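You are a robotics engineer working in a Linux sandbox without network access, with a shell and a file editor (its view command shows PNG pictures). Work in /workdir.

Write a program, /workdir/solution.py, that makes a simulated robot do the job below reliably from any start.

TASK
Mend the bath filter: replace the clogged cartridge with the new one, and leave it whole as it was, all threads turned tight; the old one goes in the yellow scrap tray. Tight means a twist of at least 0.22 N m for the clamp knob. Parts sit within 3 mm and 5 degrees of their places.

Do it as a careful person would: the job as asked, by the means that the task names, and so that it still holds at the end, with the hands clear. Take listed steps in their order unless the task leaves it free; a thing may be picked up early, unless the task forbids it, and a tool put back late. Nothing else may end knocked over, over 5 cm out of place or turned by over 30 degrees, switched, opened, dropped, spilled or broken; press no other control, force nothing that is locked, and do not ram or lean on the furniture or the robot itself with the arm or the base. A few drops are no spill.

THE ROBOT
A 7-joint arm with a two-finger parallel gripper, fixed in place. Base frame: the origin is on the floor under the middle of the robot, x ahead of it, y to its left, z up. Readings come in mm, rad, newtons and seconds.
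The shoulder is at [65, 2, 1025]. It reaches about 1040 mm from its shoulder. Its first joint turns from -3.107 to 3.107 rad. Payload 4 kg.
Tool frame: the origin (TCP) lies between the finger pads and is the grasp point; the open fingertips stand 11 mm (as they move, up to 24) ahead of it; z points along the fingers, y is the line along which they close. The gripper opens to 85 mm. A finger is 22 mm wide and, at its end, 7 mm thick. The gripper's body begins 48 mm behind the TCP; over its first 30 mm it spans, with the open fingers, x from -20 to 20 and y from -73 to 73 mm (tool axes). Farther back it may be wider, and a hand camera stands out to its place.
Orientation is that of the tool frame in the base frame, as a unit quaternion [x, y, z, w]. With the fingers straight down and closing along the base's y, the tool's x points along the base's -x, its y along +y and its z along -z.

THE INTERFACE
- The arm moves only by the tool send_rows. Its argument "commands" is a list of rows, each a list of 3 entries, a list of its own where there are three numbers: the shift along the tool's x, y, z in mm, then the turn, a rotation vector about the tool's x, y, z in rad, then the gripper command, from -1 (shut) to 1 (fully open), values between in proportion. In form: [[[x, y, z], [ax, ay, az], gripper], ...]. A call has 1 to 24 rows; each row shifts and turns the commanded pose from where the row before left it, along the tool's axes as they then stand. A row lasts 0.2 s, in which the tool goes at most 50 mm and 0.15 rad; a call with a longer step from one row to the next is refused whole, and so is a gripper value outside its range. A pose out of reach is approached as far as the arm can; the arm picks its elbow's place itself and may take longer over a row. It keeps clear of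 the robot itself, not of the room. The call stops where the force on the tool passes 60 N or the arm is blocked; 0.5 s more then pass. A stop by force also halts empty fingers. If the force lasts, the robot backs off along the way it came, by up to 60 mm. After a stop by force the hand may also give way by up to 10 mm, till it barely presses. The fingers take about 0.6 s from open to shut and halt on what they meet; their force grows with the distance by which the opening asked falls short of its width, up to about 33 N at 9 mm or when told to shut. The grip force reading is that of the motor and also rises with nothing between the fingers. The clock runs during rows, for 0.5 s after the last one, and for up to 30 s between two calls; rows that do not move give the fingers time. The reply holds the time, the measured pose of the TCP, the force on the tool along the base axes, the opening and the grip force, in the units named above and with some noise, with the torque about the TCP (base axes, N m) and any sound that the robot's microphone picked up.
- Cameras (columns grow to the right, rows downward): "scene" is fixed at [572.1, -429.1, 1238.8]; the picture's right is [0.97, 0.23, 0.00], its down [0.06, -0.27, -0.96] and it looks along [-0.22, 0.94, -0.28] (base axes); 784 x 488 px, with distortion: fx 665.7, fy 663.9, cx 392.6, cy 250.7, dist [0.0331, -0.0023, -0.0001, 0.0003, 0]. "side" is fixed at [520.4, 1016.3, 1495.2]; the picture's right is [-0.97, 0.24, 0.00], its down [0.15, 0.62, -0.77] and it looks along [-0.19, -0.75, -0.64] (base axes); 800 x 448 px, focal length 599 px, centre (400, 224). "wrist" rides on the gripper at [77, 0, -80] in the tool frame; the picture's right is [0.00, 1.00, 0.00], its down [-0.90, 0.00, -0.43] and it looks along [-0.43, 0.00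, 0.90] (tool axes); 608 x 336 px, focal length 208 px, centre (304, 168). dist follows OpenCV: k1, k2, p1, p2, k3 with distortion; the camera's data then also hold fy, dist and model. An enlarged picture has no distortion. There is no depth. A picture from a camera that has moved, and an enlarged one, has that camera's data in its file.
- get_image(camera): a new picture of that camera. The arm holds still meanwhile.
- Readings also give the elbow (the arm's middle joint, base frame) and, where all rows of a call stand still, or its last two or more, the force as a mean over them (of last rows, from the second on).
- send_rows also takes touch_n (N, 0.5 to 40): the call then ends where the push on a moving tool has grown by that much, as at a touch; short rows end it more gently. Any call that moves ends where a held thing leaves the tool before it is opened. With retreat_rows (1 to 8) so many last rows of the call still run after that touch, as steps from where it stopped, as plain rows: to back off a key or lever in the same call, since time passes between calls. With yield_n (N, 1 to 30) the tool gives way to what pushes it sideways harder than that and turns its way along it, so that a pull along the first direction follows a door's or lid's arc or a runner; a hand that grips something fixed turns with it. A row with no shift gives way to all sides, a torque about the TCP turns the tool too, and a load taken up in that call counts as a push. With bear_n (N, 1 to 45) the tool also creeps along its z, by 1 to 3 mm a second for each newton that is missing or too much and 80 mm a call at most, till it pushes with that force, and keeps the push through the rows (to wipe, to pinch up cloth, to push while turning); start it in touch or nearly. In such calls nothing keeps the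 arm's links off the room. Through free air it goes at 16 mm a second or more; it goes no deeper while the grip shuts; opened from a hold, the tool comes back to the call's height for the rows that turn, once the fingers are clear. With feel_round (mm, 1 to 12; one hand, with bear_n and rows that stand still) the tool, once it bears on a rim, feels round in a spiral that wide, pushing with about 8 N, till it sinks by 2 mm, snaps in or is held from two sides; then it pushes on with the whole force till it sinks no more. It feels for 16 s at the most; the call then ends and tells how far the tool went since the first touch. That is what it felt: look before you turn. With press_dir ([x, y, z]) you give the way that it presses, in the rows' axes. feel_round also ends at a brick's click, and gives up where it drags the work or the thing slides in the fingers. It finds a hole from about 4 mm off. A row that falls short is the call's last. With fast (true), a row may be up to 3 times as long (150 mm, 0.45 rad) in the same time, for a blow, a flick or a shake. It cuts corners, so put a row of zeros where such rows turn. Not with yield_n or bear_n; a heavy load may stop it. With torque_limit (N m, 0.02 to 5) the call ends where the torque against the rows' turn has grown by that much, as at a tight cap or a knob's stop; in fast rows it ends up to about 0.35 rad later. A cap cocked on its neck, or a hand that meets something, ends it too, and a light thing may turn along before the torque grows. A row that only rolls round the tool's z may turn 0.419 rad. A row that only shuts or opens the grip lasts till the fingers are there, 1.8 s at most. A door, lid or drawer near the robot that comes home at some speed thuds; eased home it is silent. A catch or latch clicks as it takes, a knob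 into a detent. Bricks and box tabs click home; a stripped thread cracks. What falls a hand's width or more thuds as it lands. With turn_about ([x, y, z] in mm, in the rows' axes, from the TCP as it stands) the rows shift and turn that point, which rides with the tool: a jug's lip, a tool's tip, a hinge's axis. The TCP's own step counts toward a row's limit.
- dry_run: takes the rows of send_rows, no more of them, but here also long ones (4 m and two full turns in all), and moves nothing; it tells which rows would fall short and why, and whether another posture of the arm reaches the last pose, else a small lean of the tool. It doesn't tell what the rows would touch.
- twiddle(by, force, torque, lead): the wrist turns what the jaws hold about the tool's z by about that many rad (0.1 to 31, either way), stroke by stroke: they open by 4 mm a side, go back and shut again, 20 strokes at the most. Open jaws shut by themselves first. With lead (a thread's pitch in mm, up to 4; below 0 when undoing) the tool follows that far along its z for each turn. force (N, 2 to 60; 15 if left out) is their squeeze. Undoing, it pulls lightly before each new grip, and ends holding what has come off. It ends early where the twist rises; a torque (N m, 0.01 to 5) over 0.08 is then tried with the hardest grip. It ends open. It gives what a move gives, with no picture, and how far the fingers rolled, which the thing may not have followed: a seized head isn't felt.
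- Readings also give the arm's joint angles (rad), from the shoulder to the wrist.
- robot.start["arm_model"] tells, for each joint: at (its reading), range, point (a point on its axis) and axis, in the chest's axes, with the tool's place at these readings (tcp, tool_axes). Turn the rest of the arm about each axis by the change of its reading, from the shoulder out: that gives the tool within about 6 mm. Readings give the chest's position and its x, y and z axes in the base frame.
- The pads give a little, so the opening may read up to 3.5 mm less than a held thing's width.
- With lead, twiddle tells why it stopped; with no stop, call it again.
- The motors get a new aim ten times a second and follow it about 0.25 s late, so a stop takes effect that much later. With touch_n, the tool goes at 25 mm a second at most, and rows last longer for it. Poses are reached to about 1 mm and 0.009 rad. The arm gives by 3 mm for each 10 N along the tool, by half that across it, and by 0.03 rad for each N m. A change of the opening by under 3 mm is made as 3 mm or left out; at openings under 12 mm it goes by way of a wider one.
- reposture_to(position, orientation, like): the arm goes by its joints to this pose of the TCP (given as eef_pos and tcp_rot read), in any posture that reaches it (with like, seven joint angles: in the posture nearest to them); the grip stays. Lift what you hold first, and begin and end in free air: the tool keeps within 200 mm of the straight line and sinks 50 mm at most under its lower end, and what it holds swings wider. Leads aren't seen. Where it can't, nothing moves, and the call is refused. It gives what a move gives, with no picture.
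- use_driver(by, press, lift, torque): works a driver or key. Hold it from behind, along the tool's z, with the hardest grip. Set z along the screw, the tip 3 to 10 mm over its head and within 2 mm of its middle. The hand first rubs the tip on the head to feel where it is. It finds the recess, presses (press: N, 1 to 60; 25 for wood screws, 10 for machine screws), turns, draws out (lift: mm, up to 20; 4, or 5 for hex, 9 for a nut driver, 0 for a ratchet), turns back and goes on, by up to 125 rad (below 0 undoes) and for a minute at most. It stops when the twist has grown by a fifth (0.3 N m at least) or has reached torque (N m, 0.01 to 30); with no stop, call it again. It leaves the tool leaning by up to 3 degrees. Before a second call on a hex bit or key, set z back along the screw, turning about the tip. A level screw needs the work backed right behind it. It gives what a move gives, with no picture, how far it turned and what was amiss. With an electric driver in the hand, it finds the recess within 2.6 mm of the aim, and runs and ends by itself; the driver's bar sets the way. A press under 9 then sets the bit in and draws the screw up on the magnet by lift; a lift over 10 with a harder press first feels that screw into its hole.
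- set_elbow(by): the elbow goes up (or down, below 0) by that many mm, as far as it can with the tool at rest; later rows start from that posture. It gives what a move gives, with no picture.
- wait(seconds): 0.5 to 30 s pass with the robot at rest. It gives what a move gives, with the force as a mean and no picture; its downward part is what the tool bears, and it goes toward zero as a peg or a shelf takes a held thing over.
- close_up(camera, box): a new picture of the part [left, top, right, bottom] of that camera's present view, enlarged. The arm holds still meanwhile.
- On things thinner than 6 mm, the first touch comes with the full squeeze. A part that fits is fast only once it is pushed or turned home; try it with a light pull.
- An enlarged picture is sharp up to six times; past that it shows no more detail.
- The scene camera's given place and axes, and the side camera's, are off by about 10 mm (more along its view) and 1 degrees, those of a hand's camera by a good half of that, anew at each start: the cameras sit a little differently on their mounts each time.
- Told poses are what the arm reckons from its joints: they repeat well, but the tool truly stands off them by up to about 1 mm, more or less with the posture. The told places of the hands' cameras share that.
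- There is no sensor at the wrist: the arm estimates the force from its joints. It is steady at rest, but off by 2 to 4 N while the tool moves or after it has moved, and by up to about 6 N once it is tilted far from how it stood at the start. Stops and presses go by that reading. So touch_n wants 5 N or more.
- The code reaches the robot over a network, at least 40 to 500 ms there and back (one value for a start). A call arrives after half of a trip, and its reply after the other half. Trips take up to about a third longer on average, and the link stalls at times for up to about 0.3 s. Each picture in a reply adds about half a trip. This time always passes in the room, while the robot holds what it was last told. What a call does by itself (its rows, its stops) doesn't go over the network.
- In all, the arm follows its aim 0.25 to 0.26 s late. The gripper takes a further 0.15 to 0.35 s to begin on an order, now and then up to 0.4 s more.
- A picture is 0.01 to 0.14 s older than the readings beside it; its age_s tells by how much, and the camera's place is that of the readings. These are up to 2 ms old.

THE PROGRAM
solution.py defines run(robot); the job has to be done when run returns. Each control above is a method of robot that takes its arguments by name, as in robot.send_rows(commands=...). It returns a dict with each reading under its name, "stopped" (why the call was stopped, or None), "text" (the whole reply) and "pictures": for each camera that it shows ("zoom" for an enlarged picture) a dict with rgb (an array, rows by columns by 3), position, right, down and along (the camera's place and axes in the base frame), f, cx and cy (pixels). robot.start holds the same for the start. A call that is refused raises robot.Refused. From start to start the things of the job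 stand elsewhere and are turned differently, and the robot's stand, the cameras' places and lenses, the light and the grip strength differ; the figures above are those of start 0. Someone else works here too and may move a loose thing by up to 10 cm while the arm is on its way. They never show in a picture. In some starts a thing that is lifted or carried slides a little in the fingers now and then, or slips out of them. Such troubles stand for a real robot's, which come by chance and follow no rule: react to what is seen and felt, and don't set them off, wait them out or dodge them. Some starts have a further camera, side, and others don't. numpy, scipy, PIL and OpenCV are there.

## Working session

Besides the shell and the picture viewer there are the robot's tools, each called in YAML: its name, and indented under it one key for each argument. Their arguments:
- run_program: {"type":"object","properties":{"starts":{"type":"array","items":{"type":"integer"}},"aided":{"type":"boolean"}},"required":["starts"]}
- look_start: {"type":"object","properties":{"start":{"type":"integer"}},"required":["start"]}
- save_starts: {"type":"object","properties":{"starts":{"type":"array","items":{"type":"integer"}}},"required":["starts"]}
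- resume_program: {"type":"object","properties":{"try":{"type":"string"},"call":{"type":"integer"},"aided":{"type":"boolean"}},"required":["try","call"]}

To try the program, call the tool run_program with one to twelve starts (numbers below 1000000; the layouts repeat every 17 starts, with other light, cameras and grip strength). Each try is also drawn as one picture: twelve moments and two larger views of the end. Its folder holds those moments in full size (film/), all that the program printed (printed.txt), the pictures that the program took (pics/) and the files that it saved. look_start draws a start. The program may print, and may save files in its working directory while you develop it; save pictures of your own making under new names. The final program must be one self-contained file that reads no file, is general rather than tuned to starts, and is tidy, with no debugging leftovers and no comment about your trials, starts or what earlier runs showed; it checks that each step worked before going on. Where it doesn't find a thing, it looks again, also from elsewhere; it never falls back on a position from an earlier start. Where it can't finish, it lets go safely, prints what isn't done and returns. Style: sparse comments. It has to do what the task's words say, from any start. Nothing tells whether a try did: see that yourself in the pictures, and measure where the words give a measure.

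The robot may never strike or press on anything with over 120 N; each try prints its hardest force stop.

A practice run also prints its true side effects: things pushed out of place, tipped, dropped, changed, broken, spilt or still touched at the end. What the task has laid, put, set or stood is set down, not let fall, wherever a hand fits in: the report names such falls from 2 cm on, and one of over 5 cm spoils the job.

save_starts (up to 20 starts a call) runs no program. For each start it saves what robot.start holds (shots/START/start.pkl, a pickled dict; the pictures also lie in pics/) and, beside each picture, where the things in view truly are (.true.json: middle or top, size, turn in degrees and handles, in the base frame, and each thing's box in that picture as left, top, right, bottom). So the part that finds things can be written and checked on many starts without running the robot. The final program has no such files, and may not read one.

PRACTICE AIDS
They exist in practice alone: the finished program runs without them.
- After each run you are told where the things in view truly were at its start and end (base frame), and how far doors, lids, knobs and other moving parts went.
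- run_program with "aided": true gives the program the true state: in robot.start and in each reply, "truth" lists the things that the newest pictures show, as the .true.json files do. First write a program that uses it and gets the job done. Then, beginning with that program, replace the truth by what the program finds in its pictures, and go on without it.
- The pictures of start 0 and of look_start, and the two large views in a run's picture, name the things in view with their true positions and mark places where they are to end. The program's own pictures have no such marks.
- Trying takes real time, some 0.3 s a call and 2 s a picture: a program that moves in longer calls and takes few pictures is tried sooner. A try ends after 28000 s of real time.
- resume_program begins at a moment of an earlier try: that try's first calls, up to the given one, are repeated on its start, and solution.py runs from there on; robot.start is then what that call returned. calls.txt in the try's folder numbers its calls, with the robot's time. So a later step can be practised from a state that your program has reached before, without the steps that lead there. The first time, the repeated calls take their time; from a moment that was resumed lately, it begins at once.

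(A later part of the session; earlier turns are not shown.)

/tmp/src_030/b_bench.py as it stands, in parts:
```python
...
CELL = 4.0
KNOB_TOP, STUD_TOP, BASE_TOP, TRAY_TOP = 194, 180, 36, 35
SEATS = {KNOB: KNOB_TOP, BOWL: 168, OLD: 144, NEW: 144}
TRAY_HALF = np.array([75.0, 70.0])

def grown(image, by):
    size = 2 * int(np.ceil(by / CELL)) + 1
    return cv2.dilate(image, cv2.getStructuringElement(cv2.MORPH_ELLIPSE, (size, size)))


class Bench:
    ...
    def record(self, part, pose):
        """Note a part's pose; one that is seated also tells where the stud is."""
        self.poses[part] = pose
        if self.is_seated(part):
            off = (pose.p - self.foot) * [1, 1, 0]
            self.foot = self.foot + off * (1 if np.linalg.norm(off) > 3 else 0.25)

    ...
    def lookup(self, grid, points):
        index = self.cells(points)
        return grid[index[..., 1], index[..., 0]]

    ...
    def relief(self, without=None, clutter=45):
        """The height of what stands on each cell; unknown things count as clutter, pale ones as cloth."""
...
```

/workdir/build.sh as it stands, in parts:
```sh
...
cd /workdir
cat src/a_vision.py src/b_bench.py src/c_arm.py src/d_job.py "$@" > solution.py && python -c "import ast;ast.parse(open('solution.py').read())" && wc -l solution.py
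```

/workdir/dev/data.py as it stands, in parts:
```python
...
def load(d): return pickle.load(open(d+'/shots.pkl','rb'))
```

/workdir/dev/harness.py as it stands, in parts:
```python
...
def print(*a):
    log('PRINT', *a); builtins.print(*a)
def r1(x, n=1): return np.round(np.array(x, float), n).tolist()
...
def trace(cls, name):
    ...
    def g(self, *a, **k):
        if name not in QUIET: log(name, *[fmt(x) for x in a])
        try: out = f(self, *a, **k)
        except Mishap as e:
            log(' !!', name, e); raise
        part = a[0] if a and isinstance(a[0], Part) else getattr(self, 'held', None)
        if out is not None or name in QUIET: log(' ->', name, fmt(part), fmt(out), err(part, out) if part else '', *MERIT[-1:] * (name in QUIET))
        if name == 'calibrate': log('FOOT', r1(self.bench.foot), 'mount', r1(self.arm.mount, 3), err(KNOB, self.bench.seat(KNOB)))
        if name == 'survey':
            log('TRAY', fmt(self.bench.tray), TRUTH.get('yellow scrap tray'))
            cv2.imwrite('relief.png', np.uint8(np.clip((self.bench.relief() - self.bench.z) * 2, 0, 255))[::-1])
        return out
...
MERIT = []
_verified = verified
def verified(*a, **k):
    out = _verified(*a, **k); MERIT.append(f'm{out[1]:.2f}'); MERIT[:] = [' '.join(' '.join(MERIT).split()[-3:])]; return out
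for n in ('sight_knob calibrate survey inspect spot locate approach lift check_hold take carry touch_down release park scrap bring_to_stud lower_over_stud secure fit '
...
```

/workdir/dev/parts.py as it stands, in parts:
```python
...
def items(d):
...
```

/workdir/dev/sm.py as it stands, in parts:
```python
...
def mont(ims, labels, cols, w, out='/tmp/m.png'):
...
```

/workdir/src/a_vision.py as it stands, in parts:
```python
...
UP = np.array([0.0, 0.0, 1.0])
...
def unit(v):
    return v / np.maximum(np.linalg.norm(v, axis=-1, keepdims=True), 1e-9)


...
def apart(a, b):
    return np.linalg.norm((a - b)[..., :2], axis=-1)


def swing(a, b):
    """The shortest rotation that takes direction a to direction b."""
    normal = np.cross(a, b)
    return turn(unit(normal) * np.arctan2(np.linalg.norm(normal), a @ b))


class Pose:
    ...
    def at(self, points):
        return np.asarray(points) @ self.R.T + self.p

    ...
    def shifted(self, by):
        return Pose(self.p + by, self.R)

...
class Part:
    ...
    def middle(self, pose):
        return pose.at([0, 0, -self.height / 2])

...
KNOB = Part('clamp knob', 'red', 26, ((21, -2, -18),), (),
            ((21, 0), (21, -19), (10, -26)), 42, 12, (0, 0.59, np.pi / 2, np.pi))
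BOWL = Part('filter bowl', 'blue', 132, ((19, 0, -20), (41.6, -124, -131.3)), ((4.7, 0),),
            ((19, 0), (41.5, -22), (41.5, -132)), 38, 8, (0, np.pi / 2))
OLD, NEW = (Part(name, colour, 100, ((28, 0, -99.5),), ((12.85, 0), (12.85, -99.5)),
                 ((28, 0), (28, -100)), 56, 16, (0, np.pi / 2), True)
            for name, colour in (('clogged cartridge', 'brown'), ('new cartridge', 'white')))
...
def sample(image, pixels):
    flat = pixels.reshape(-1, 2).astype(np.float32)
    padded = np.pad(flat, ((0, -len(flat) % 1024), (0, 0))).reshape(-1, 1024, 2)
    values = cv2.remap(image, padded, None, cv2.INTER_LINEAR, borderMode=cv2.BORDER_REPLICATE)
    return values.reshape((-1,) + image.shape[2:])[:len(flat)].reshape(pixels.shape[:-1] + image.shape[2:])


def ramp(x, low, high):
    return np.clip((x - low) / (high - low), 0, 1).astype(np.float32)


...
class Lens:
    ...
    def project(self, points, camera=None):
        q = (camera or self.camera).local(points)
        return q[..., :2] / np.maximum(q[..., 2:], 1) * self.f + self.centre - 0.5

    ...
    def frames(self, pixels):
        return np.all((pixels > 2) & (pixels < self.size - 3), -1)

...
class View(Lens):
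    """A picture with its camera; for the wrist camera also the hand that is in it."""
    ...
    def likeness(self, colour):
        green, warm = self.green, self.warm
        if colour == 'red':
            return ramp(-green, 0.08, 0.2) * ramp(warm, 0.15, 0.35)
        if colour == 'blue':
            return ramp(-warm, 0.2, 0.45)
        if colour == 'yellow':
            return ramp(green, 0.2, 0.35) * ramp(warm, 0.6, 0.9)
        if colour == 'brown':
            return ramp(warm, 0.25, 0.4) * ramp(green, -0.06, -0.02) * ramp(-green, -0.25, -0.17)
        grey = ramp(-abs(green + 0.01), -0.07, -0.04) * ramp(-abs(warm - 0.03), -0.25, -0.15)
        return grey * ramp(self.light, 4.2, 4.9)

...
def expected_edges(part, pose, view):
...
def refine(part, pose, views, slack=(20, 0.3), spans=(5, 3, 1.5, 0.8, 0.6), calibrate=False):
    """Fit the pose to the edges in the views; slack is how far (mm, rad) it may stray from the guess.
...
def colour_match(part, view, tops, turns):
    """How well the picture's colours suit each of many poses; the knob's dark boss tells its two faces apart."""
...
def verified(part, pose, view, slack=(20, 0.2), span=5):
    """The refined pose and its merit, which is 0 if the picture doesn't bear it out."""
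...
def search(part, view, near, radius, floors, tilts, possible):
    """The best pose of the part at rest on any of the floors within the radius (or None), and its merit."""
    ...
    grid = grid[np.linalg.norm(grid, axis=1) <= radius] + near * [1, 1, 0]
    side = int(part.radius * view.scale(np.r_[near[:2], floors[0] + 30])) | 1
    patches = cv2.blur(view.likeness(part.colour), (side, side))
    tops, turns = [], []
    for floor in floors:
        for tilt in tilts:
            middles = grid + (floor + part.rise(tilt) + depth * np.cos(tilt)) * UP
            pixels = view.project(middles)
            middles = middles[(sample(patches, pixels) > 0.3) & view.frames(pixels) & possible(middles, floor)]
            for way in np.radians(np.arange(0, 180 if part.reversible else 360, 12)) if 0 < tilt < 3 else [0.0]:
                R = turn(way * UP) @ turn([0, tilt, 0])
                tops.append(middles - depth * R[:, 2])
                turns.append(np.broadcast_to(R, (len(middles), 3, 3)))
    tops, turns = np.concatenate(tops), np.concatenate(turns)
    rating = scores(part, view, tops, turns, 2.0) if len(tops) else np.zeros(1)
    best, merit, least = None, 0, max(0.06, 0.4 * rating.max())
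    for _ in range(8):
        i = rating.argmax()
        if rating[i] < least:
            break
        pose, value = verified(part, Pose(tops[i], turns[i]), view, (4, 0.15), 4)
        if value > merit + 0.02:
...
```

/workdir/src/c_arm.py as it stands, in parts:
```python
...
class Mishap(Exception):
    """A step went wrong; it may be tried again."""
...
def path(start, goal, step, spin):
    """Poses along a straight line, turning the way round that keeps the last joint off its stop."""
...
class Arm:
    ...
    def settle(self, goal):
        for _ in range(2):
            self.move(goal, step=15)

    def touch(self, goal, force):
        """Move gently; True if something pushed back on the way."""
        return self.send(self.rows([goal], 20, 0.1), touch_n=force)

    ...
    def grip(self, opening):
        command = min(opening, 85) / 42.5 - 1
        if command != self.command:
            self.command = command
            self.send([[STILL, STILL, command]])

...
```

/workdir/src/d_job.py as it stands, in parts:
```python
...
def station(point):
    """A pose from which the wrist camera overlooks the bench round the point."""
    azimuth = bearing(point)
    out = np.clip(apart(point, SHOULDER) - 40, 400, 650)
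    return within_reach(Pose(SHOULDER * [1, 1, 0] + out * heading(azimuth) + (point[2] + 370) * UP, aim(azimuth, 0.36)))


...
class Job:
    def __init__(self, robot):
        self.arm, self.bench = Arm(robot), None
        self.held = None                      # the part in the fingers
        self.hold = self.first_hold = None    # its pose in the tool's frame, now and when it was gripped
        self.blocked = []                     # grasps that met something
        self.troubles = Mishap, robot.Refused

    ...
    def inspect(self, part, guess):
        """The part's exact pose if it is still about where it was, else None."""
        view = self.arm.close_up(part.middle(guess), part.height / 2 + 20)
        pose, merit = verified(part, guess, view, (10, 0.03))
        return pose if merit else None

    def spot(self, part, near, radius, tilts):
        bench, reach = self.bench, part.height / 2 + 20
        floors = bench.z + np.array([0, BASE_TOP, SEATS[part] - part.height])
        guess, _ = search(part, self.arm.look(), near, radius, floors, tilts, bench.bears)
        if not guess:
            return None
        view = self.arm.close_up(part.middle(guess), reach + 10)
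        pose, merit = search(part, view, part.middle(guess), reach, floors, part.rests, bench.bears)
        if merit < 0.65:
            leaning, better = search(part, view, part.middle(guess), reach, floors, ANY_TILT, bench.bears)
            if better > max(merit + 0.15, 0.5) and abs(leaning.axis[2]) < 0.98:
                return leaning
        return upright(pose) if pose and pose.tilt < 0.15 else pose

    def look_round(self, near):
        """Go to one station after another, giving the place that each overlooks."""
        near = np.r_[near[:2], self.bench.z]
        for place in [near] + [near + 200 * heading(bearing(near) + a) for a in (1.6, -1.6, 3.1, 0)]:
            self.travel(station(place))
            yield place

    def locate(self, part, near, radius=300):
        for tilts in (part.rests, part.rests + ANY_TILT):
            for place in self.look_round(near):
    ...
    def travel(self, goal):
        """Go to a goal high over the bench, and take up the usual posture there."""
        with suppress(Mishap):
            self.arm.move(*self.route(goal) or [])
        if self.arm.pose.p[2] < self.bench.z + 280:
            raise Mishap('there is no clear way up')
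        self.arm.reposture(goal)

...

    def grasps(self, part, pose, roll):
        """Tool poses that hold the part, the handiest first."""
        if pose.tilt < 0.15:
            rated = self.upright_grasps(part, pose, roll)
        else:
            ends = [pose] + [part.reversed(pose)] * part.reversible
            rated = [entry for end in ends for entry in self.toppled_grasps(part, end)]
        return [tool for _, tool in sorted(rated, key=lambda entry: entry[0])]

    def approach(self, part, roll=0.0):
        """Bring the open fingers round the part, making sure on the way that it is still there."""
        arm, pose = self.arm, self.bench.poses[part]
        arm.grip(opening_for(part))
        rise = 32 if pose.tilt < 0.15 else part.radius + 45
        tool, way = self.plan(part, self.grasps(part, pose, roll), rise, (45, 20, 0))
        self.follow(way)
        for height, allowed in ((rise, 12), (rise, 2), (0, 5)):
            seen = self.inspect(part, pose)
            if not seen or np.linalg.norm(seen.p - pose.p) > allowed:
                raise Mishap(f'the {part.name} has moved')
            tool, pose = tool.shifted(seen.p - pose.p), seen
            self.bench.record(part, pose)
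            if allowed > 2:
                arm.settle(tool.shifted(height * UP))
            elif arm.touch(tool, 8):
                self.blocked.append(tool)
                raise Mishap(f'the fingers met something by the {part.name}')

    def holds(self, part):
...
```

View /workdir/runs/030_start212/film.png

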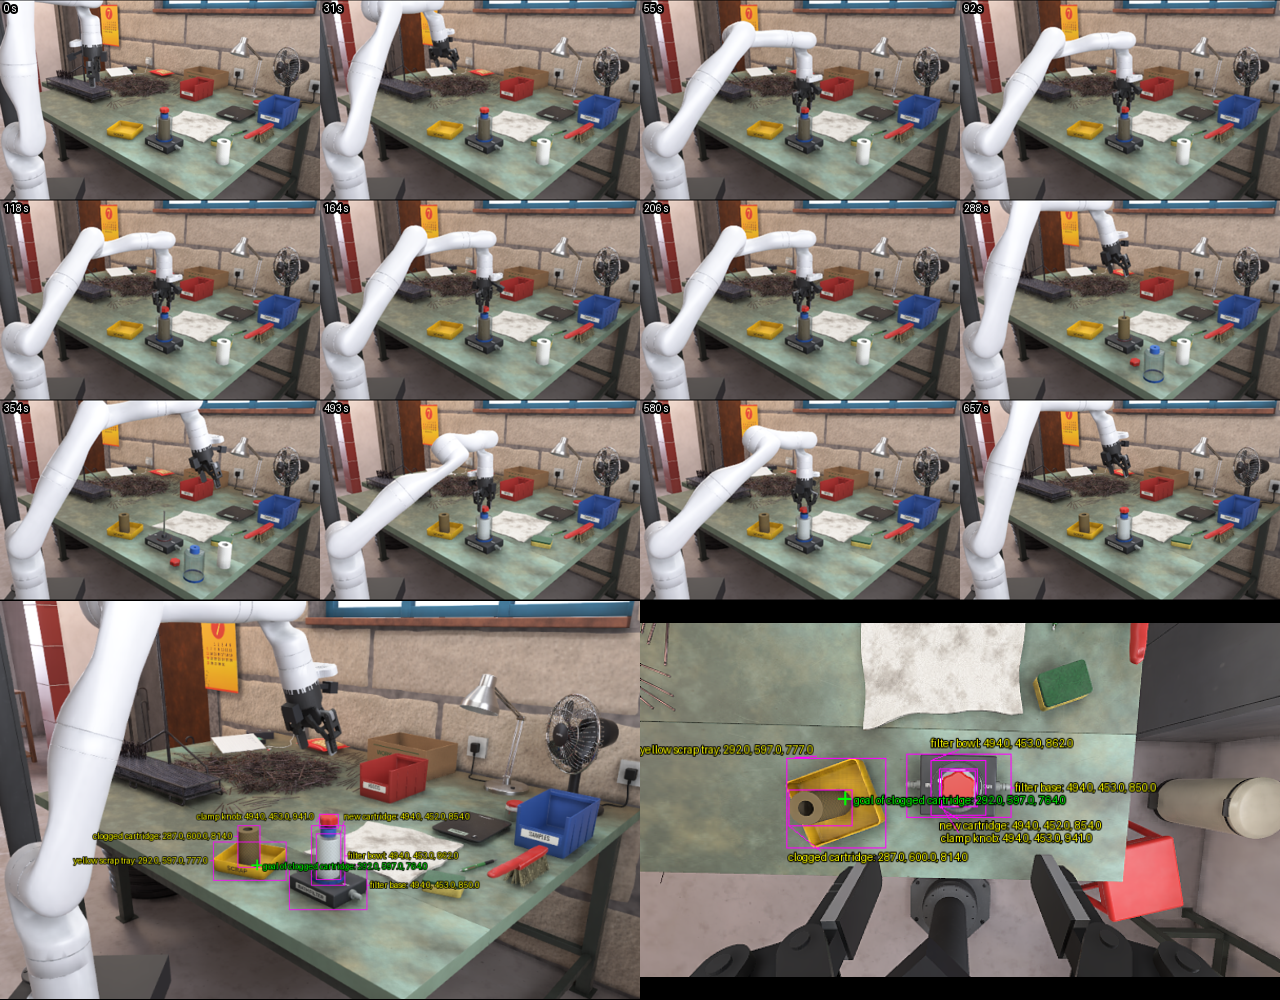

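```bash
cd /workdir && cat > dev/sub.py <<'E'
def sub(f,a,b):
    f='/workdir/src/'+f; s=open(f).read(); assert s.count(a)==1,(f,a,s.count(a)); open(f,'w').write(s.replace(a,b))
E
python - <<'E'
import sys; sys.path.insert(0,'dev')
from sub import sub
sub('a_vision.py','''            middles = middles[(sample(patches, pixels) > 0.3) & view.frames(pixels) & possible(middles, floor)]
''','''            middles = middles[(sample(patches, pixels) > 0.3) & view.frames(pixels)]
''')
sub('a_vision.py','''                tops.append(middles - depth * R[:, 2])
                turns.append(np.broadcast_to(R, (len(middles), 3, 3)))
''','''                found = middles - depth * R[:, 2]
                tops.append(found[possible(found - part.height / 2 * R[:, 2], floor)])
                turns.append(np.broadcast_to(R, (len(tops[-1]), 3, 3)))
''')
sub('d_job.py','''            self.travel(station(place))
            yield place
''','''            self.travel(station(place))
            if not self.held:
                self.arm.grip(85)
            yield place
''')
sub('d_job.py','''    def grasps(self, part, pose, roll):
        """Tool poses that hold the part, the handiest first."""
''','''    def grasps(self, part, pose, roll):
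        """Tool poses that hold the part, the handiest first, and last those from which something hides it."""
''')
sub('d_job.py','''        return [tool for _, tool in sorted(rated, key=lambda entry: entry[0])]
''','''        relief = grown(self.bench.relief(part, 0), 8)

        def hidden(tool):
            sight = np.linspace(tool.at(self.arm.eye.p) + 40 * UP, part.middle(pose), 30)[:24]
            return np.any(sight[:, 2] < self.bench.lookup(relief, sight))

        return [tool for _, tool in sorted(rated, key=lambda entry: (hidden(entry[1]), entry[0]))]
''')
sub('d_job.py','''        for height, allowed in ((rise, 12), (rise, 2), (0, 5)):
            seen = self.inspect(part, pose)
            if not seen or np.linalg.norm(seen.p - pose.p) > allowed:
                raise Mishap(f'the {part.name} has moved')
            tool, pose = tool.shifted(seen.p - pose.p), seen
            self.bench.record(part, pose)
            if allowed > 2:
                arm.settle(tool.shifted(height * UP))
            elif arm.touch(tool, 8):
                self.blocked.append(tool)
                raise Mishap(f'the fingers met something by the {part.name}')
''','''        for height, descend in ((rise, False), (0, True), (0, False)):
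            seen = self.inspect(part, pose)
            if not seen or np.linalg.norm(seen.p - pose.p) > (12 if height else 5):
                self.blocked.append(tool)
                raise Mishap(f'the {part.name} is not where it was')
            tool, pose = tool.shifted(seen.p - pose.p), seen
            self.bench.record(part, pose)
            if not descend:
                arm.settle(tool.shifted(height * UP))
            elif arm.touch(tool, 8):
                self.blocked.append(tool)
                raise Mishap(f'the fingers met something by the {part.name}')
''')
sub('d_job.py','# grasps that met something','# grasps that came to nothing')
E
./build.sh; python - <<'E'
import glob
fs=sorted(glob.glob('/workdir/runs/029_start9/pics/*.png')); print([f.split('/')[-1][:5] for f in fs[40:130]])
E
grep -n -A12 "DROP filter" runs/029_start9/log.txt | cut -c1-160 | head -30
```

```text
1313 solution.py
['205_z', '209_z', '212_z', '219_z', '222_z', '224_z', '228_z', '230_z', '235_z', '239_z', '242_z', '246_z', '252_z', '255_z', '257_z', '262_z', '264_z', '268_w', '269_z', '274_z', '278_z', '281_z', '286_w', '287_z', '292_z', '295_z', '297_z', '301_z', '303_z', '307_z', '310_z', '314_z', '318_z', '322_z', '328_z', '329_z', '331_z', '335_z', '337_z', '340_z', '348_w', '352_w', '357_w', '362_w', '367_w', '372_w', '378_w', '383_w', '388_w', '394_w', '399_w', '403_w', '409_w', '413_w', '417_w', '422_w', '427_w', '428_z', '433_w', '438_w', '444_w', '445_z', '449_w', '454_w', '459_w', '465_w', '470_w', '475_w', '480_w', '486_w', '491_w', '496_w', '497_z', '503_w', '508_w', '513_w', '516_w', '521_w', '524_w', '530_w', '531_z', '536_w', '541_w', '547_w', '548_z', '552_w', '556_w', '561_w', '566_w', '570_w']
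474:PRINT DROP filter bowl [495.0, 239.0, 1093.0]
475- !! carry test drop
476- !! bring_to_stud test drop
477- !! fit test drop
478-PRINT Mishap: test drop.
479-recover filter bowl
480-   #301 send 1  t 486.4 [495.0, 239.1, 1093.3] F [0.3, -1.0, -1.5] -0.14 o 57.6 0.0 j [0.3, 0.5, -0.3, 1.1, 0.1, 1.6, -0.1] 
481-locate filter bowl [495.0, 239.1, 1093.3]
482-   #302 send 3  t 488.1 [460.9, 219.3, 1130.4] F [-1.0, 0.9, -2.3] -0.16 o 57.6 0.0 j [0.2, 0.1, -0.3, 1.6, 0.0, 1.1, -0.0] 
483-   #303 send 1  t 489.3 [460.0, 220.2, 1130.2] F [-1.6, 1.0, -1.7] -0.23 o 57.6 0.1 j [0.2, 0.1, -0.3, 1.6, 0.0, 1.1, -0.0] 
484-   #304 repo 0 {'position': [459.97202246370006, 219.78573610731, 1130.4185602374341]} t 490.4 [460.0, 220.2, 1130.3] F [-1.7, 1.0, -1.7] -0.24 o 57.6 0.0 j
485-   #305 pic78 {'camera': 'wrist'}
486- -> spot filter bowl None  m0.00 m0.00 m0.00
```

View /workdir/runs/029_start9/film.png

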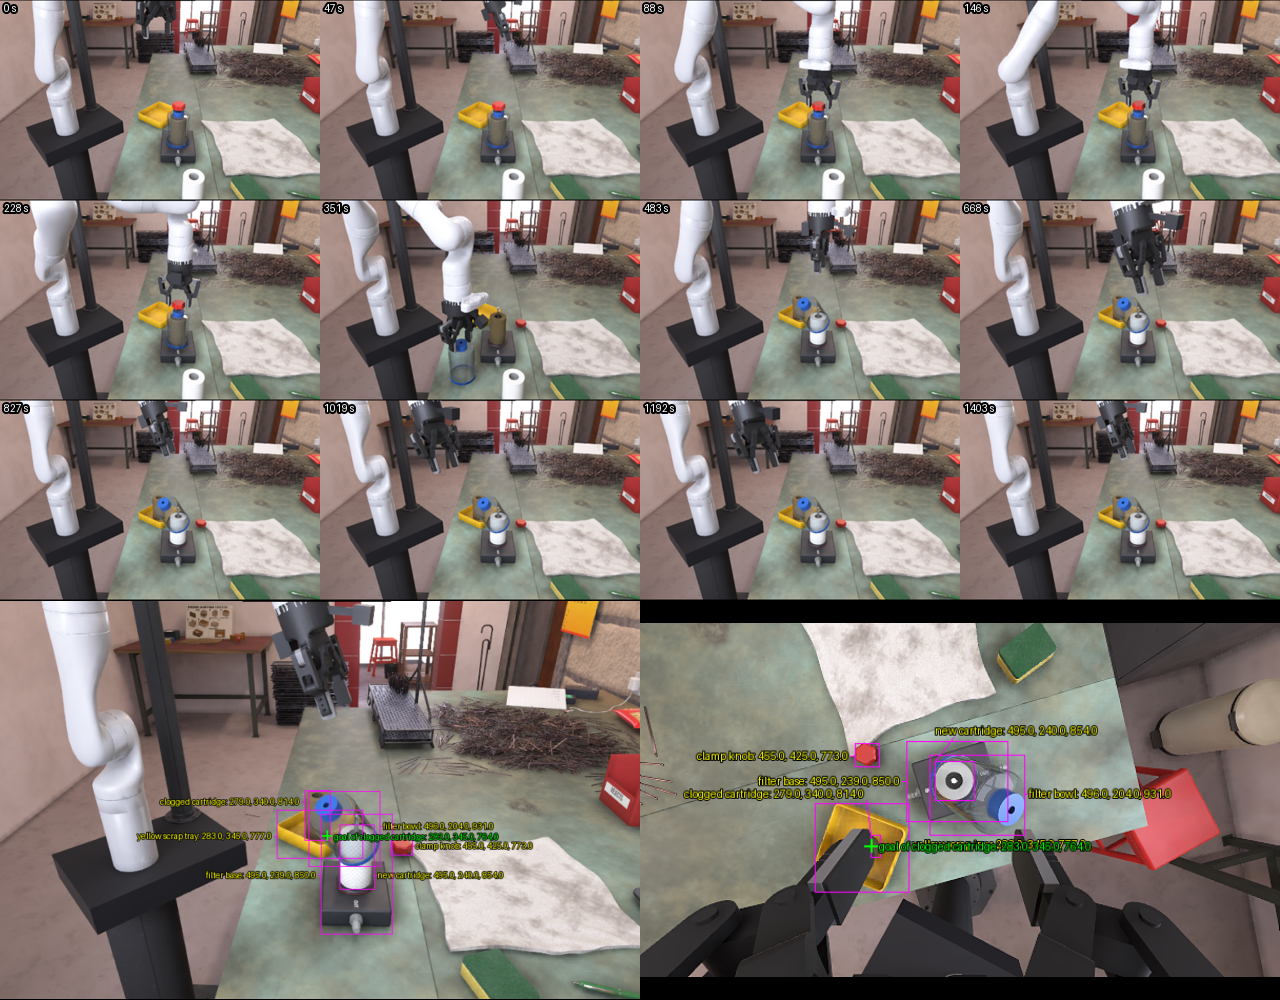

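```bash
cd /workdir && cat > dev/srch2.py <<'E'
import sys,glob,pickle,time,numpy as np
exec(open('src/a_vision.py').read()+open('src/b_bench.py').read())
ANY_TILT = tuple(np.arange(0.3, 3, 0.3))
PARTS={p.name:p for p in (KNOB,BOWL,OLD,NEW)}
f,foot,n=sys.argv[1],np.array(eval(sys.argv[2])),int(sys.argv[3])
S=pickle.load(open(f'runs/{f}/searches.pkl','rb'))
S=[s for s in S if s['part']=='filter bowl']
for i,s in enumerate(S[:n]):
    t=s['truth']; part=BOWL
    v=View(s['view'],np.zeros(6),1.0,Pose(*s['hand']),s['opening'])
    near,radius,floors,tilts=s['args']
    if sys.argv[4]=='odd': floors=np.r_[floors,floors[0]+np.array([65,90,115])]; tilts=ANY_TILT
    t0=time.time()
    out,m=search(part,v,near,radius,floors,tilts,lambda p,fl:np.ones(len(p),bool) if fl==floors[0] else apart(p,foot)<130)
    print(i,round(s['view']['f']),len(tilts),t['centre'],t['tilt'],'->',out and (np.round(part.middle(out)-t['centre'],1).tolist(),round(np.degrees(out.tilt))),f'{m:.2f} {time.time()-t0:.1f}s')
E
python dev/srch2.py 029_start9 "[495,239,760]" 10 odd; python dev/srch2.py 029_start15 "[530,276,760]" 22 no
```

```text
0 208 10 [496.0, 204.0, 931.0] 35 -> ([-2.7, 4.9, -114.1], 73) 0.49 6.5s
1 208 10 [496.0, 204.0, 931.0] 35 -> ([3.5, -3.1, -10.5], 50) 0.51 3.3s
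2 208 10 [496.0, 204.0, 931.0] 35 -> None 0.00 4.2s
3 208 10 [496.0, 204.0, 931.0] 35 -> None 0.00 5.5s
4 208 10 [496.0, 204.0, 931.0] 35 -> None 0.00 3.5s
5 208 10 [496.0, 204.0, 931.0] 35 -> None 0.00 7.2s
6 208 10 [496.0, 204.0, 931.0] 35 -> ([1.1, -1.2, -0.3], 34) 0.57 3.7s
7 208 10 [496.0, 204.0, 931.0] 35 -> None 0.00 5.6s
8 208 10 [496.0, 204.0, 931.0] 35 -> None 0.00 5.0s
9 208 10 [496.0, 204.0, 931.0] 35 -> None 0.00 3.8s
0 208 2 [348.0, 224.0, 800.0] 90 -> ([-2.9, -2.4, 0.1], 90) 0.71 0.3s
1 208 2 [348.0, 224.0, 800.0] 90 -> ([-2.0, -4.7, -4.7], 90) 0.69 0.2s
2 817 2 [348.0, 224.0, 800.0] 90 -> ([-1.6, -1.8, 0.7], 92) 0.64 0.2s
3 817 10 [348.0, 224.0, 800.0] 90 -> ([-0.6, 0.8, 3.6], 90) 0.65 0.8s
4 208 2 [348.0, 224.0, 800.0] 90 -> None 0.00 0.1s
5 208 2 [348.0, 224.0, 800.0] 90 -> ([-3.3, -2.4, -3.6], 88) 0.71 0.3s
6 761 2 [348.0, 224.0, 800.0] 90 -> ([-105.2, -43.9, 2.1], 90) 0.61 0.3s
7 761 10 [348.0, 224.0, 800.0] 90 -> ([-97.4, -41.0, 26.6], 131) 0.50 1.7s
8 208 2 [348.0, 224.0, 800.0] 90 -> None 0.00 0.1s
9 208 12 [348.0, 224.0, 800.0] 90 -> ([-2.7, -2.8, 0.3], 90) 0.71 2.3s
10 208 12 [348.0, 224.0, 800.0] 90 -> ([0.1, 0.9, 2.8], 88) 0.71 0.8s
11 772 2 [348.0, 224.0, 800.0] 90 -> ([-1.2, -2.0, 0.5], 92) 0.63 0.2s
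12 772 10 [348.0, 224.0, 800.0] 90 -> ([0.0, 1.8, 4.9], 90) 0.61 0.8s
13 208 2 [348.0, 224.0, 800.0] 90 -> ([-2.5, -2.0, -1.7], 90) 0.75 0.3s
14 758 2 [348.0, 224.0, 800.0] 90 -> ([-2.2, -1.9, -1.8], 89) 0.59 0.2s
15 758 10 [348.0, 224.0, 800.0] 90 -> ([-3.8, -3.1, -6.4], 86) 0.50 1.5s
16 208 2 [348.0, 224.0, 800.0] 90 -> ([0.8, 10.0, -4.9], 84) 0.36 0.2s
17 786 2 [348.0, 224.0, 800.0] 90 -> None 0.00 0.2s
18 786 10 [348.0, 224.0, 800.0] 90 -> None 0.00 1.1s
19 208 2 [348.0, 224.0, 800.0] 90 -> ([-10.0, 10.4, 0.3], 92) 0.41 0.3s
20 772 2 [348.0, 224.0, 800.0] 90 -> ([-3.9, -7.2, 4.8], 92) 0.42 0.3s
21 772 10 [348.0, 224.0, 800.0] 90 -> ([-6.6, -0.2, 10.5], 92) 0.43 1.1s
```

```bash
cd /workdir && cat > /tmp/t3.py <<'E'
import sys,glob,pickle,time,numpy as np
exec(open('src/a_vision.py').read()+open('src/b_bench.py').read())
sys.path.insert(0,'dev')
from sm import mont
S=pickle.load(open(f'runs/029_start9/searches.pkl','rb'))
S=[s for s in S if s['part']=='filter bowl']
ims=[];L=[]
ax=unit(np.array([1,-35.,0]))*np.sin(.61)+np.cos(.61)*UP
true=Pose(np.array([496,204,931.])+66*ax,swing(UP,ax))
for i,s in enumerate(S[:10]):
    v=View(s['view'],np.zeros(6),1.0,Pose(*s['hand']),s['opening'])
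    p,m=verified(BOWL,true,v,(4,.15),4)
    _,share,_=refine(BOWL,p,[v],(1,0.01),(0.6,))
    c=colour_match(BOWL,v,p.p[None],p.R[None])[0]
    near,radius,floors,tilts=s['args']
    out,mm=search(BOWL,v,near,radius,np.r_[floors,floors[0]+93],tuple(np.arange(0.3, 3, 0.3)),lambda p,fl:np.ones(len(p),bool) if fl==floors[0] else apart(p,np.array([495,239,0]))<130)
    print(i,round(m,2),round(share,2),round(c,2),out and (np.round(BOWL.middle(out)-[496,204,931],1).tolist(),round(np.degrees(out.tilt))),mm)
    im=cv2.resize(s['view']['rgb'],None,fx=4,fy=4,interpolation=cv2.INTER_CUBIC)
    pts,_=expected_edges(BOWL,p,v)
    for q in v.project(p.at(pts)): cv2.circle(im,tuple(int(x) for x in 4*q+2),1,(255,0,0),-1)
    cx,cy=np.clip(4*v.project(BOWL.middle(p)),200,[2232,1144]).astype(int)
    ims.append(im[cy-200:cy+200,cx-200:cx+200]);L.append(i)
mont(ims,L,5,310)
E
python /tmp/t3.py
```

```text
0 0.49 0.77 0.66 ([-2.7, 4.9, -114.1], 73) 0.4889311585047835
1 0.53 0.68 0.79 ([4.0, -4.4, -9.3], 41) 0.5467853644969558
2 0.0 0.86 0.0 None 0
3 0.0 0.77 0.47 None 0
4 0.37 0.54 0.66 None 0
5 0.51 0.79 0.64 None 0
6 0.57 0.67 0.86 None 0
7 0.0 0.88 0.0 None 0
8 0.0 0.74 0.33 None 0
9 0.36 0.53 0.67 None 0
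```

View /tmp/m.png

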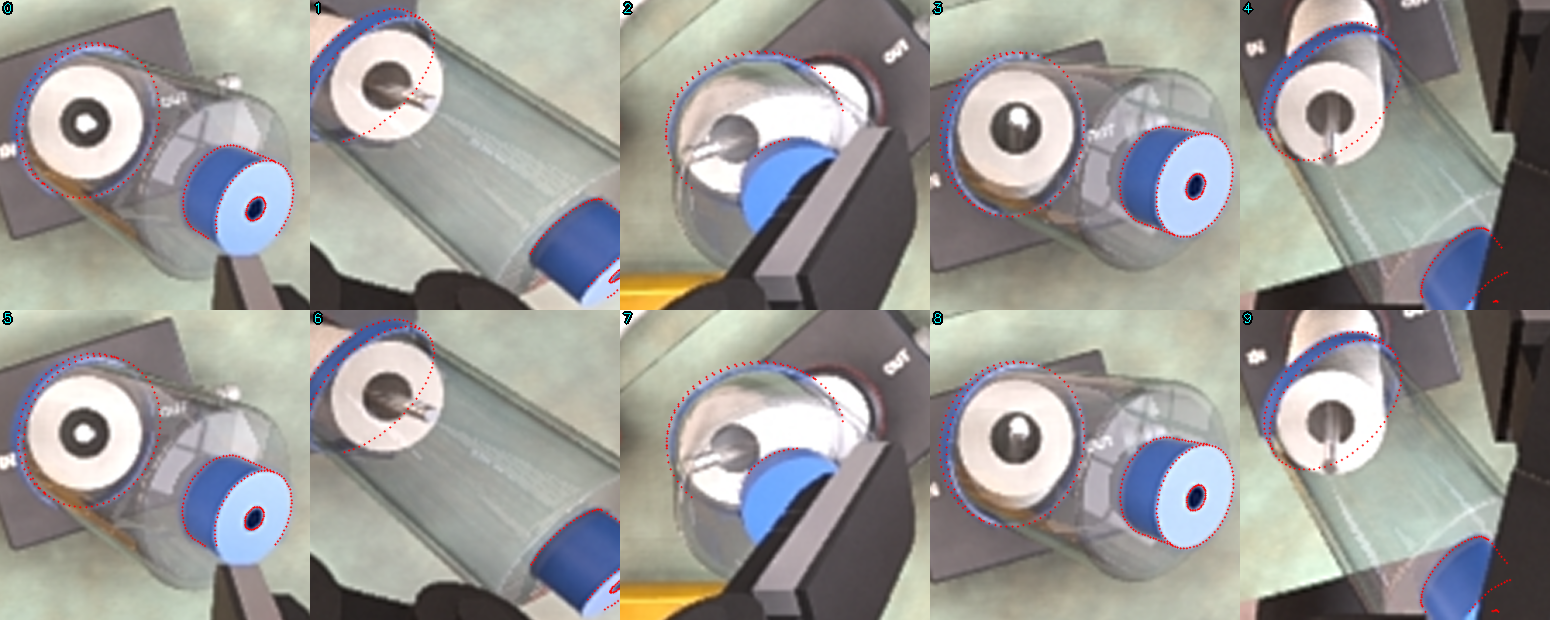

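```bash
cd /workdir && cat > dev/margins.py <<'E'
import sys,glob,re,collections,numpy as np
M=collections.defaultdict(list)
for r in sys.argv[1:]:
  for f in sorted(glob.glob(f'runs/{r}_*/log.txt')):
    for line in open(f):
        m=re.match(r' -> (inspect|check_hold|spot) (\w+ \w+) (\S+)',line)
        if not m: continue
        ms=[float(x) for x in re.findall(r' m(\d\.\d\d)',line)]
        t=re.search(r'tilt (\d+)',line)
        if not ms or (t and int(t.group(1))>10): continue
        M[m.group(1),m.group(2)].append((ms[-1] if m.group(1)=='inspect' else max(ms),f[5:-8]))
for k,v in sorted(M.items()):
    v.sort(); a=np.array([x[0] for x in v])
    print(k,len(v),np.percentile(a,[2,10,50]).round(2),[(x,y) for x,y in v[:6]])
E
python dev/margins.py 028 026 025
```

```text
('check_hold', 'clamp knob') 328 [0.63 0.85 0.96] [(0.58, '026_start5'), (0.58, '026_start5'), (0.6, '026_start12'), (0.6, '026_start12'), (0.61, '026_start9'), (0.62, '025_start5')]
('check_hold', 'clogged cartridge') 144 [0.57 0.61 0.87] [(0.32, '028_start107'), (0.56, '028_start107'), (0.57, '026_start12'), (0.57, '028_start107'), (0.58, '025_start12'), (0.59, '025_start12')]
('check_hold', 'filter bowl') 312 [0.57 0.64 0.8 ] [(0.52, '028_start111'), (0.54, '028_start101'), (0.54, '028_start105'), (0.55, '026_start12'), (0.55, '028_start111'), (0.56, '025_start16')]
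('check_hold', 'new cartridge') 185 [0.78 0.81 0.85] [(0.75, '028_start113'), (0.76, '025_start2002'), (0.77, '025_start5005'), (0.78, '025_start2002'), (0.78, '028_start112'), (0.79, '026_start15')]
('inspect', 'clamp knob') 1155 [0.69 0.86 0.99] [(0.0, '025_start3003'), (0.0, '025_start3003'), (0.0, '026_start0'), (0.0, '026_start0'), (0.0, '026_start4'), (0.0, '026_start6')]
('inspect', 'clogged cartridge') 157 [0.   0.6  0.88] [(0.0, '026_start7'), (0.0, '026_start7'), (0.0, '026_start7'), (0.0, '026_start7'), (0.0, '026_start7'), (0.0, '026_start7')]
('inspect', 'filter bowl') 237 [0.57 0.64 0.72] [(0.0, '025_start10'), (0.0, '026_start15'), (0.0, '026_start15'), (0.55, '028_start101'), (0.56, '025_start16'), (0.57, '026_start12')]
('inspect', 'new cartridge') 137 [0.   0.85 0.89] [(0.0, '025_start8'), (0.0, '026_start3'), (0.0, '026_start3'), (0.0, '028_start106'), (0.82, '025_start2002'), (0.83, '025_start12')]
('spot', 'clamp knob') 14 [0.   0.   0.74] [(0.0, '025_start3003'), (0.0, '026_start4'), (0.0, '026_start4'), (0.0, '026_start4'), (0.52, '026_start0'), (0.73, '026_start4')]
('spot', 'clogged cartridge') 16 [0. 0. 0.] [(0.0, '026_start7'), (0.0, '026_start7'), (0.0, '026_start7'), (0.0, '026_start7'), (0.0, '026_start7'), (0.0, '026_start7')]
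('spot', 'filter bowl') 7 [0.7  0.71 0.75] [(0.7, '026_start12'), (0.71, '026_start15'), (0.73, '028_start108'), (0.75, '025_start8'), (0.81, '025_start3003'), (0.84, '025_start10')]
('spot', 'new cartridge') 41 [0.   0.82 0.92] [(0.0, '026_start7'), (0.0, '028_start109'), (0.73, '028_start113'), (0.81, '026_start3'), (0.82, '025_start8'), (0.84, '025_start9')]
```

```bash
cd /workdir && python - <<'E'
import sys; sys.path.insert(0,'dev')
from sub import sub
sub('a_vision.py','return ramp(-warm, 0.2, 0.45)','return ramp(-warm, 0.15, 0.35)')
s=open('dev/harness.py').read()
s=s.replace("""    out = _verified(*a, **k); MERIT.append(f'm{out[1]:.2f}')""","""    out = _verified(*a, **k); c = colour_match(a[0], a[2], out[0].p[None], out[0].R[None])[0]; MERIT.append(f'm{out[1]:.2f}c{c:.2f}')""")
s=s.replace("""'mount', r1(self.arm.mount, 3),""","""'mount', r1(self.arm.mount, 3), 'gains', r1(self.arm.gains, 3),""")
open('dev/harness.py','w').write(s)
E
python /tmp/t3.py
```

```text
0 0.65 0.77 0.88 ([-0.4, -2.4, -2.4], 34) 0.686201320851534
1 0.59 0.68 0.88 ([4.0, -4.4, -9.3], 41) 0.5687924920840566
2 0.0 0.86 0.0 None 0
3 0.56 0.77 0.72 ([0.5, -2.9, -1.6], 33) 0.5954920061566327
4 0.37 0.54 0.67 None 0
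5 0.69 0.79 0.86 ([-0.4, -2.4, -2.6], 34) 0.6704022276277328
6 0.63 0.67 0.94 ([0.9, -1.1, -0.1], 34) 0.6313352492152675
7 0.0 0.88 0.0 None 0
8 0.41 0.74 0.56 None 0
9 0.36 0.53 0.68 None 0
```

```bash
cd /workdir && python - <<'E'
import sys; sys.path.insert(0,'dev')
from sub import sub
sub('b_bench.py','''KNOB_TOP, STUD_TOP, BASE_TOP, TRAY_TOP = 194, 180, 36, 35
SEATS = {KNOB: KNOB_TOP, BOWL: 168, OLD: 144, NEW: 144}
''','''KNOB_TOP, STUD_TOP, TRAY_TOP = 194, 180, 35
SEATS = {KNOB: KNOB_TOP, BOWL: 168, OLD: 144, NEW: 144}
# where a part's lowest point can rest: on the bench, on the filter's base, or caught on what stands there
FLOORS = {KNOB: (0, 36, 168), BOWL: (0, 36, 93), OLD: (0, 36, 44), NEW: (0, 36, 44)}
''')
sub('d_job.py','''bench.z + np.array([0, BASE_TOP, SEATS[part] - part.height])''','''bench.z + np.array(FLOORS[part])''')
E
./build.sh dev/harness.py
```

```text
1391 solution.py
```

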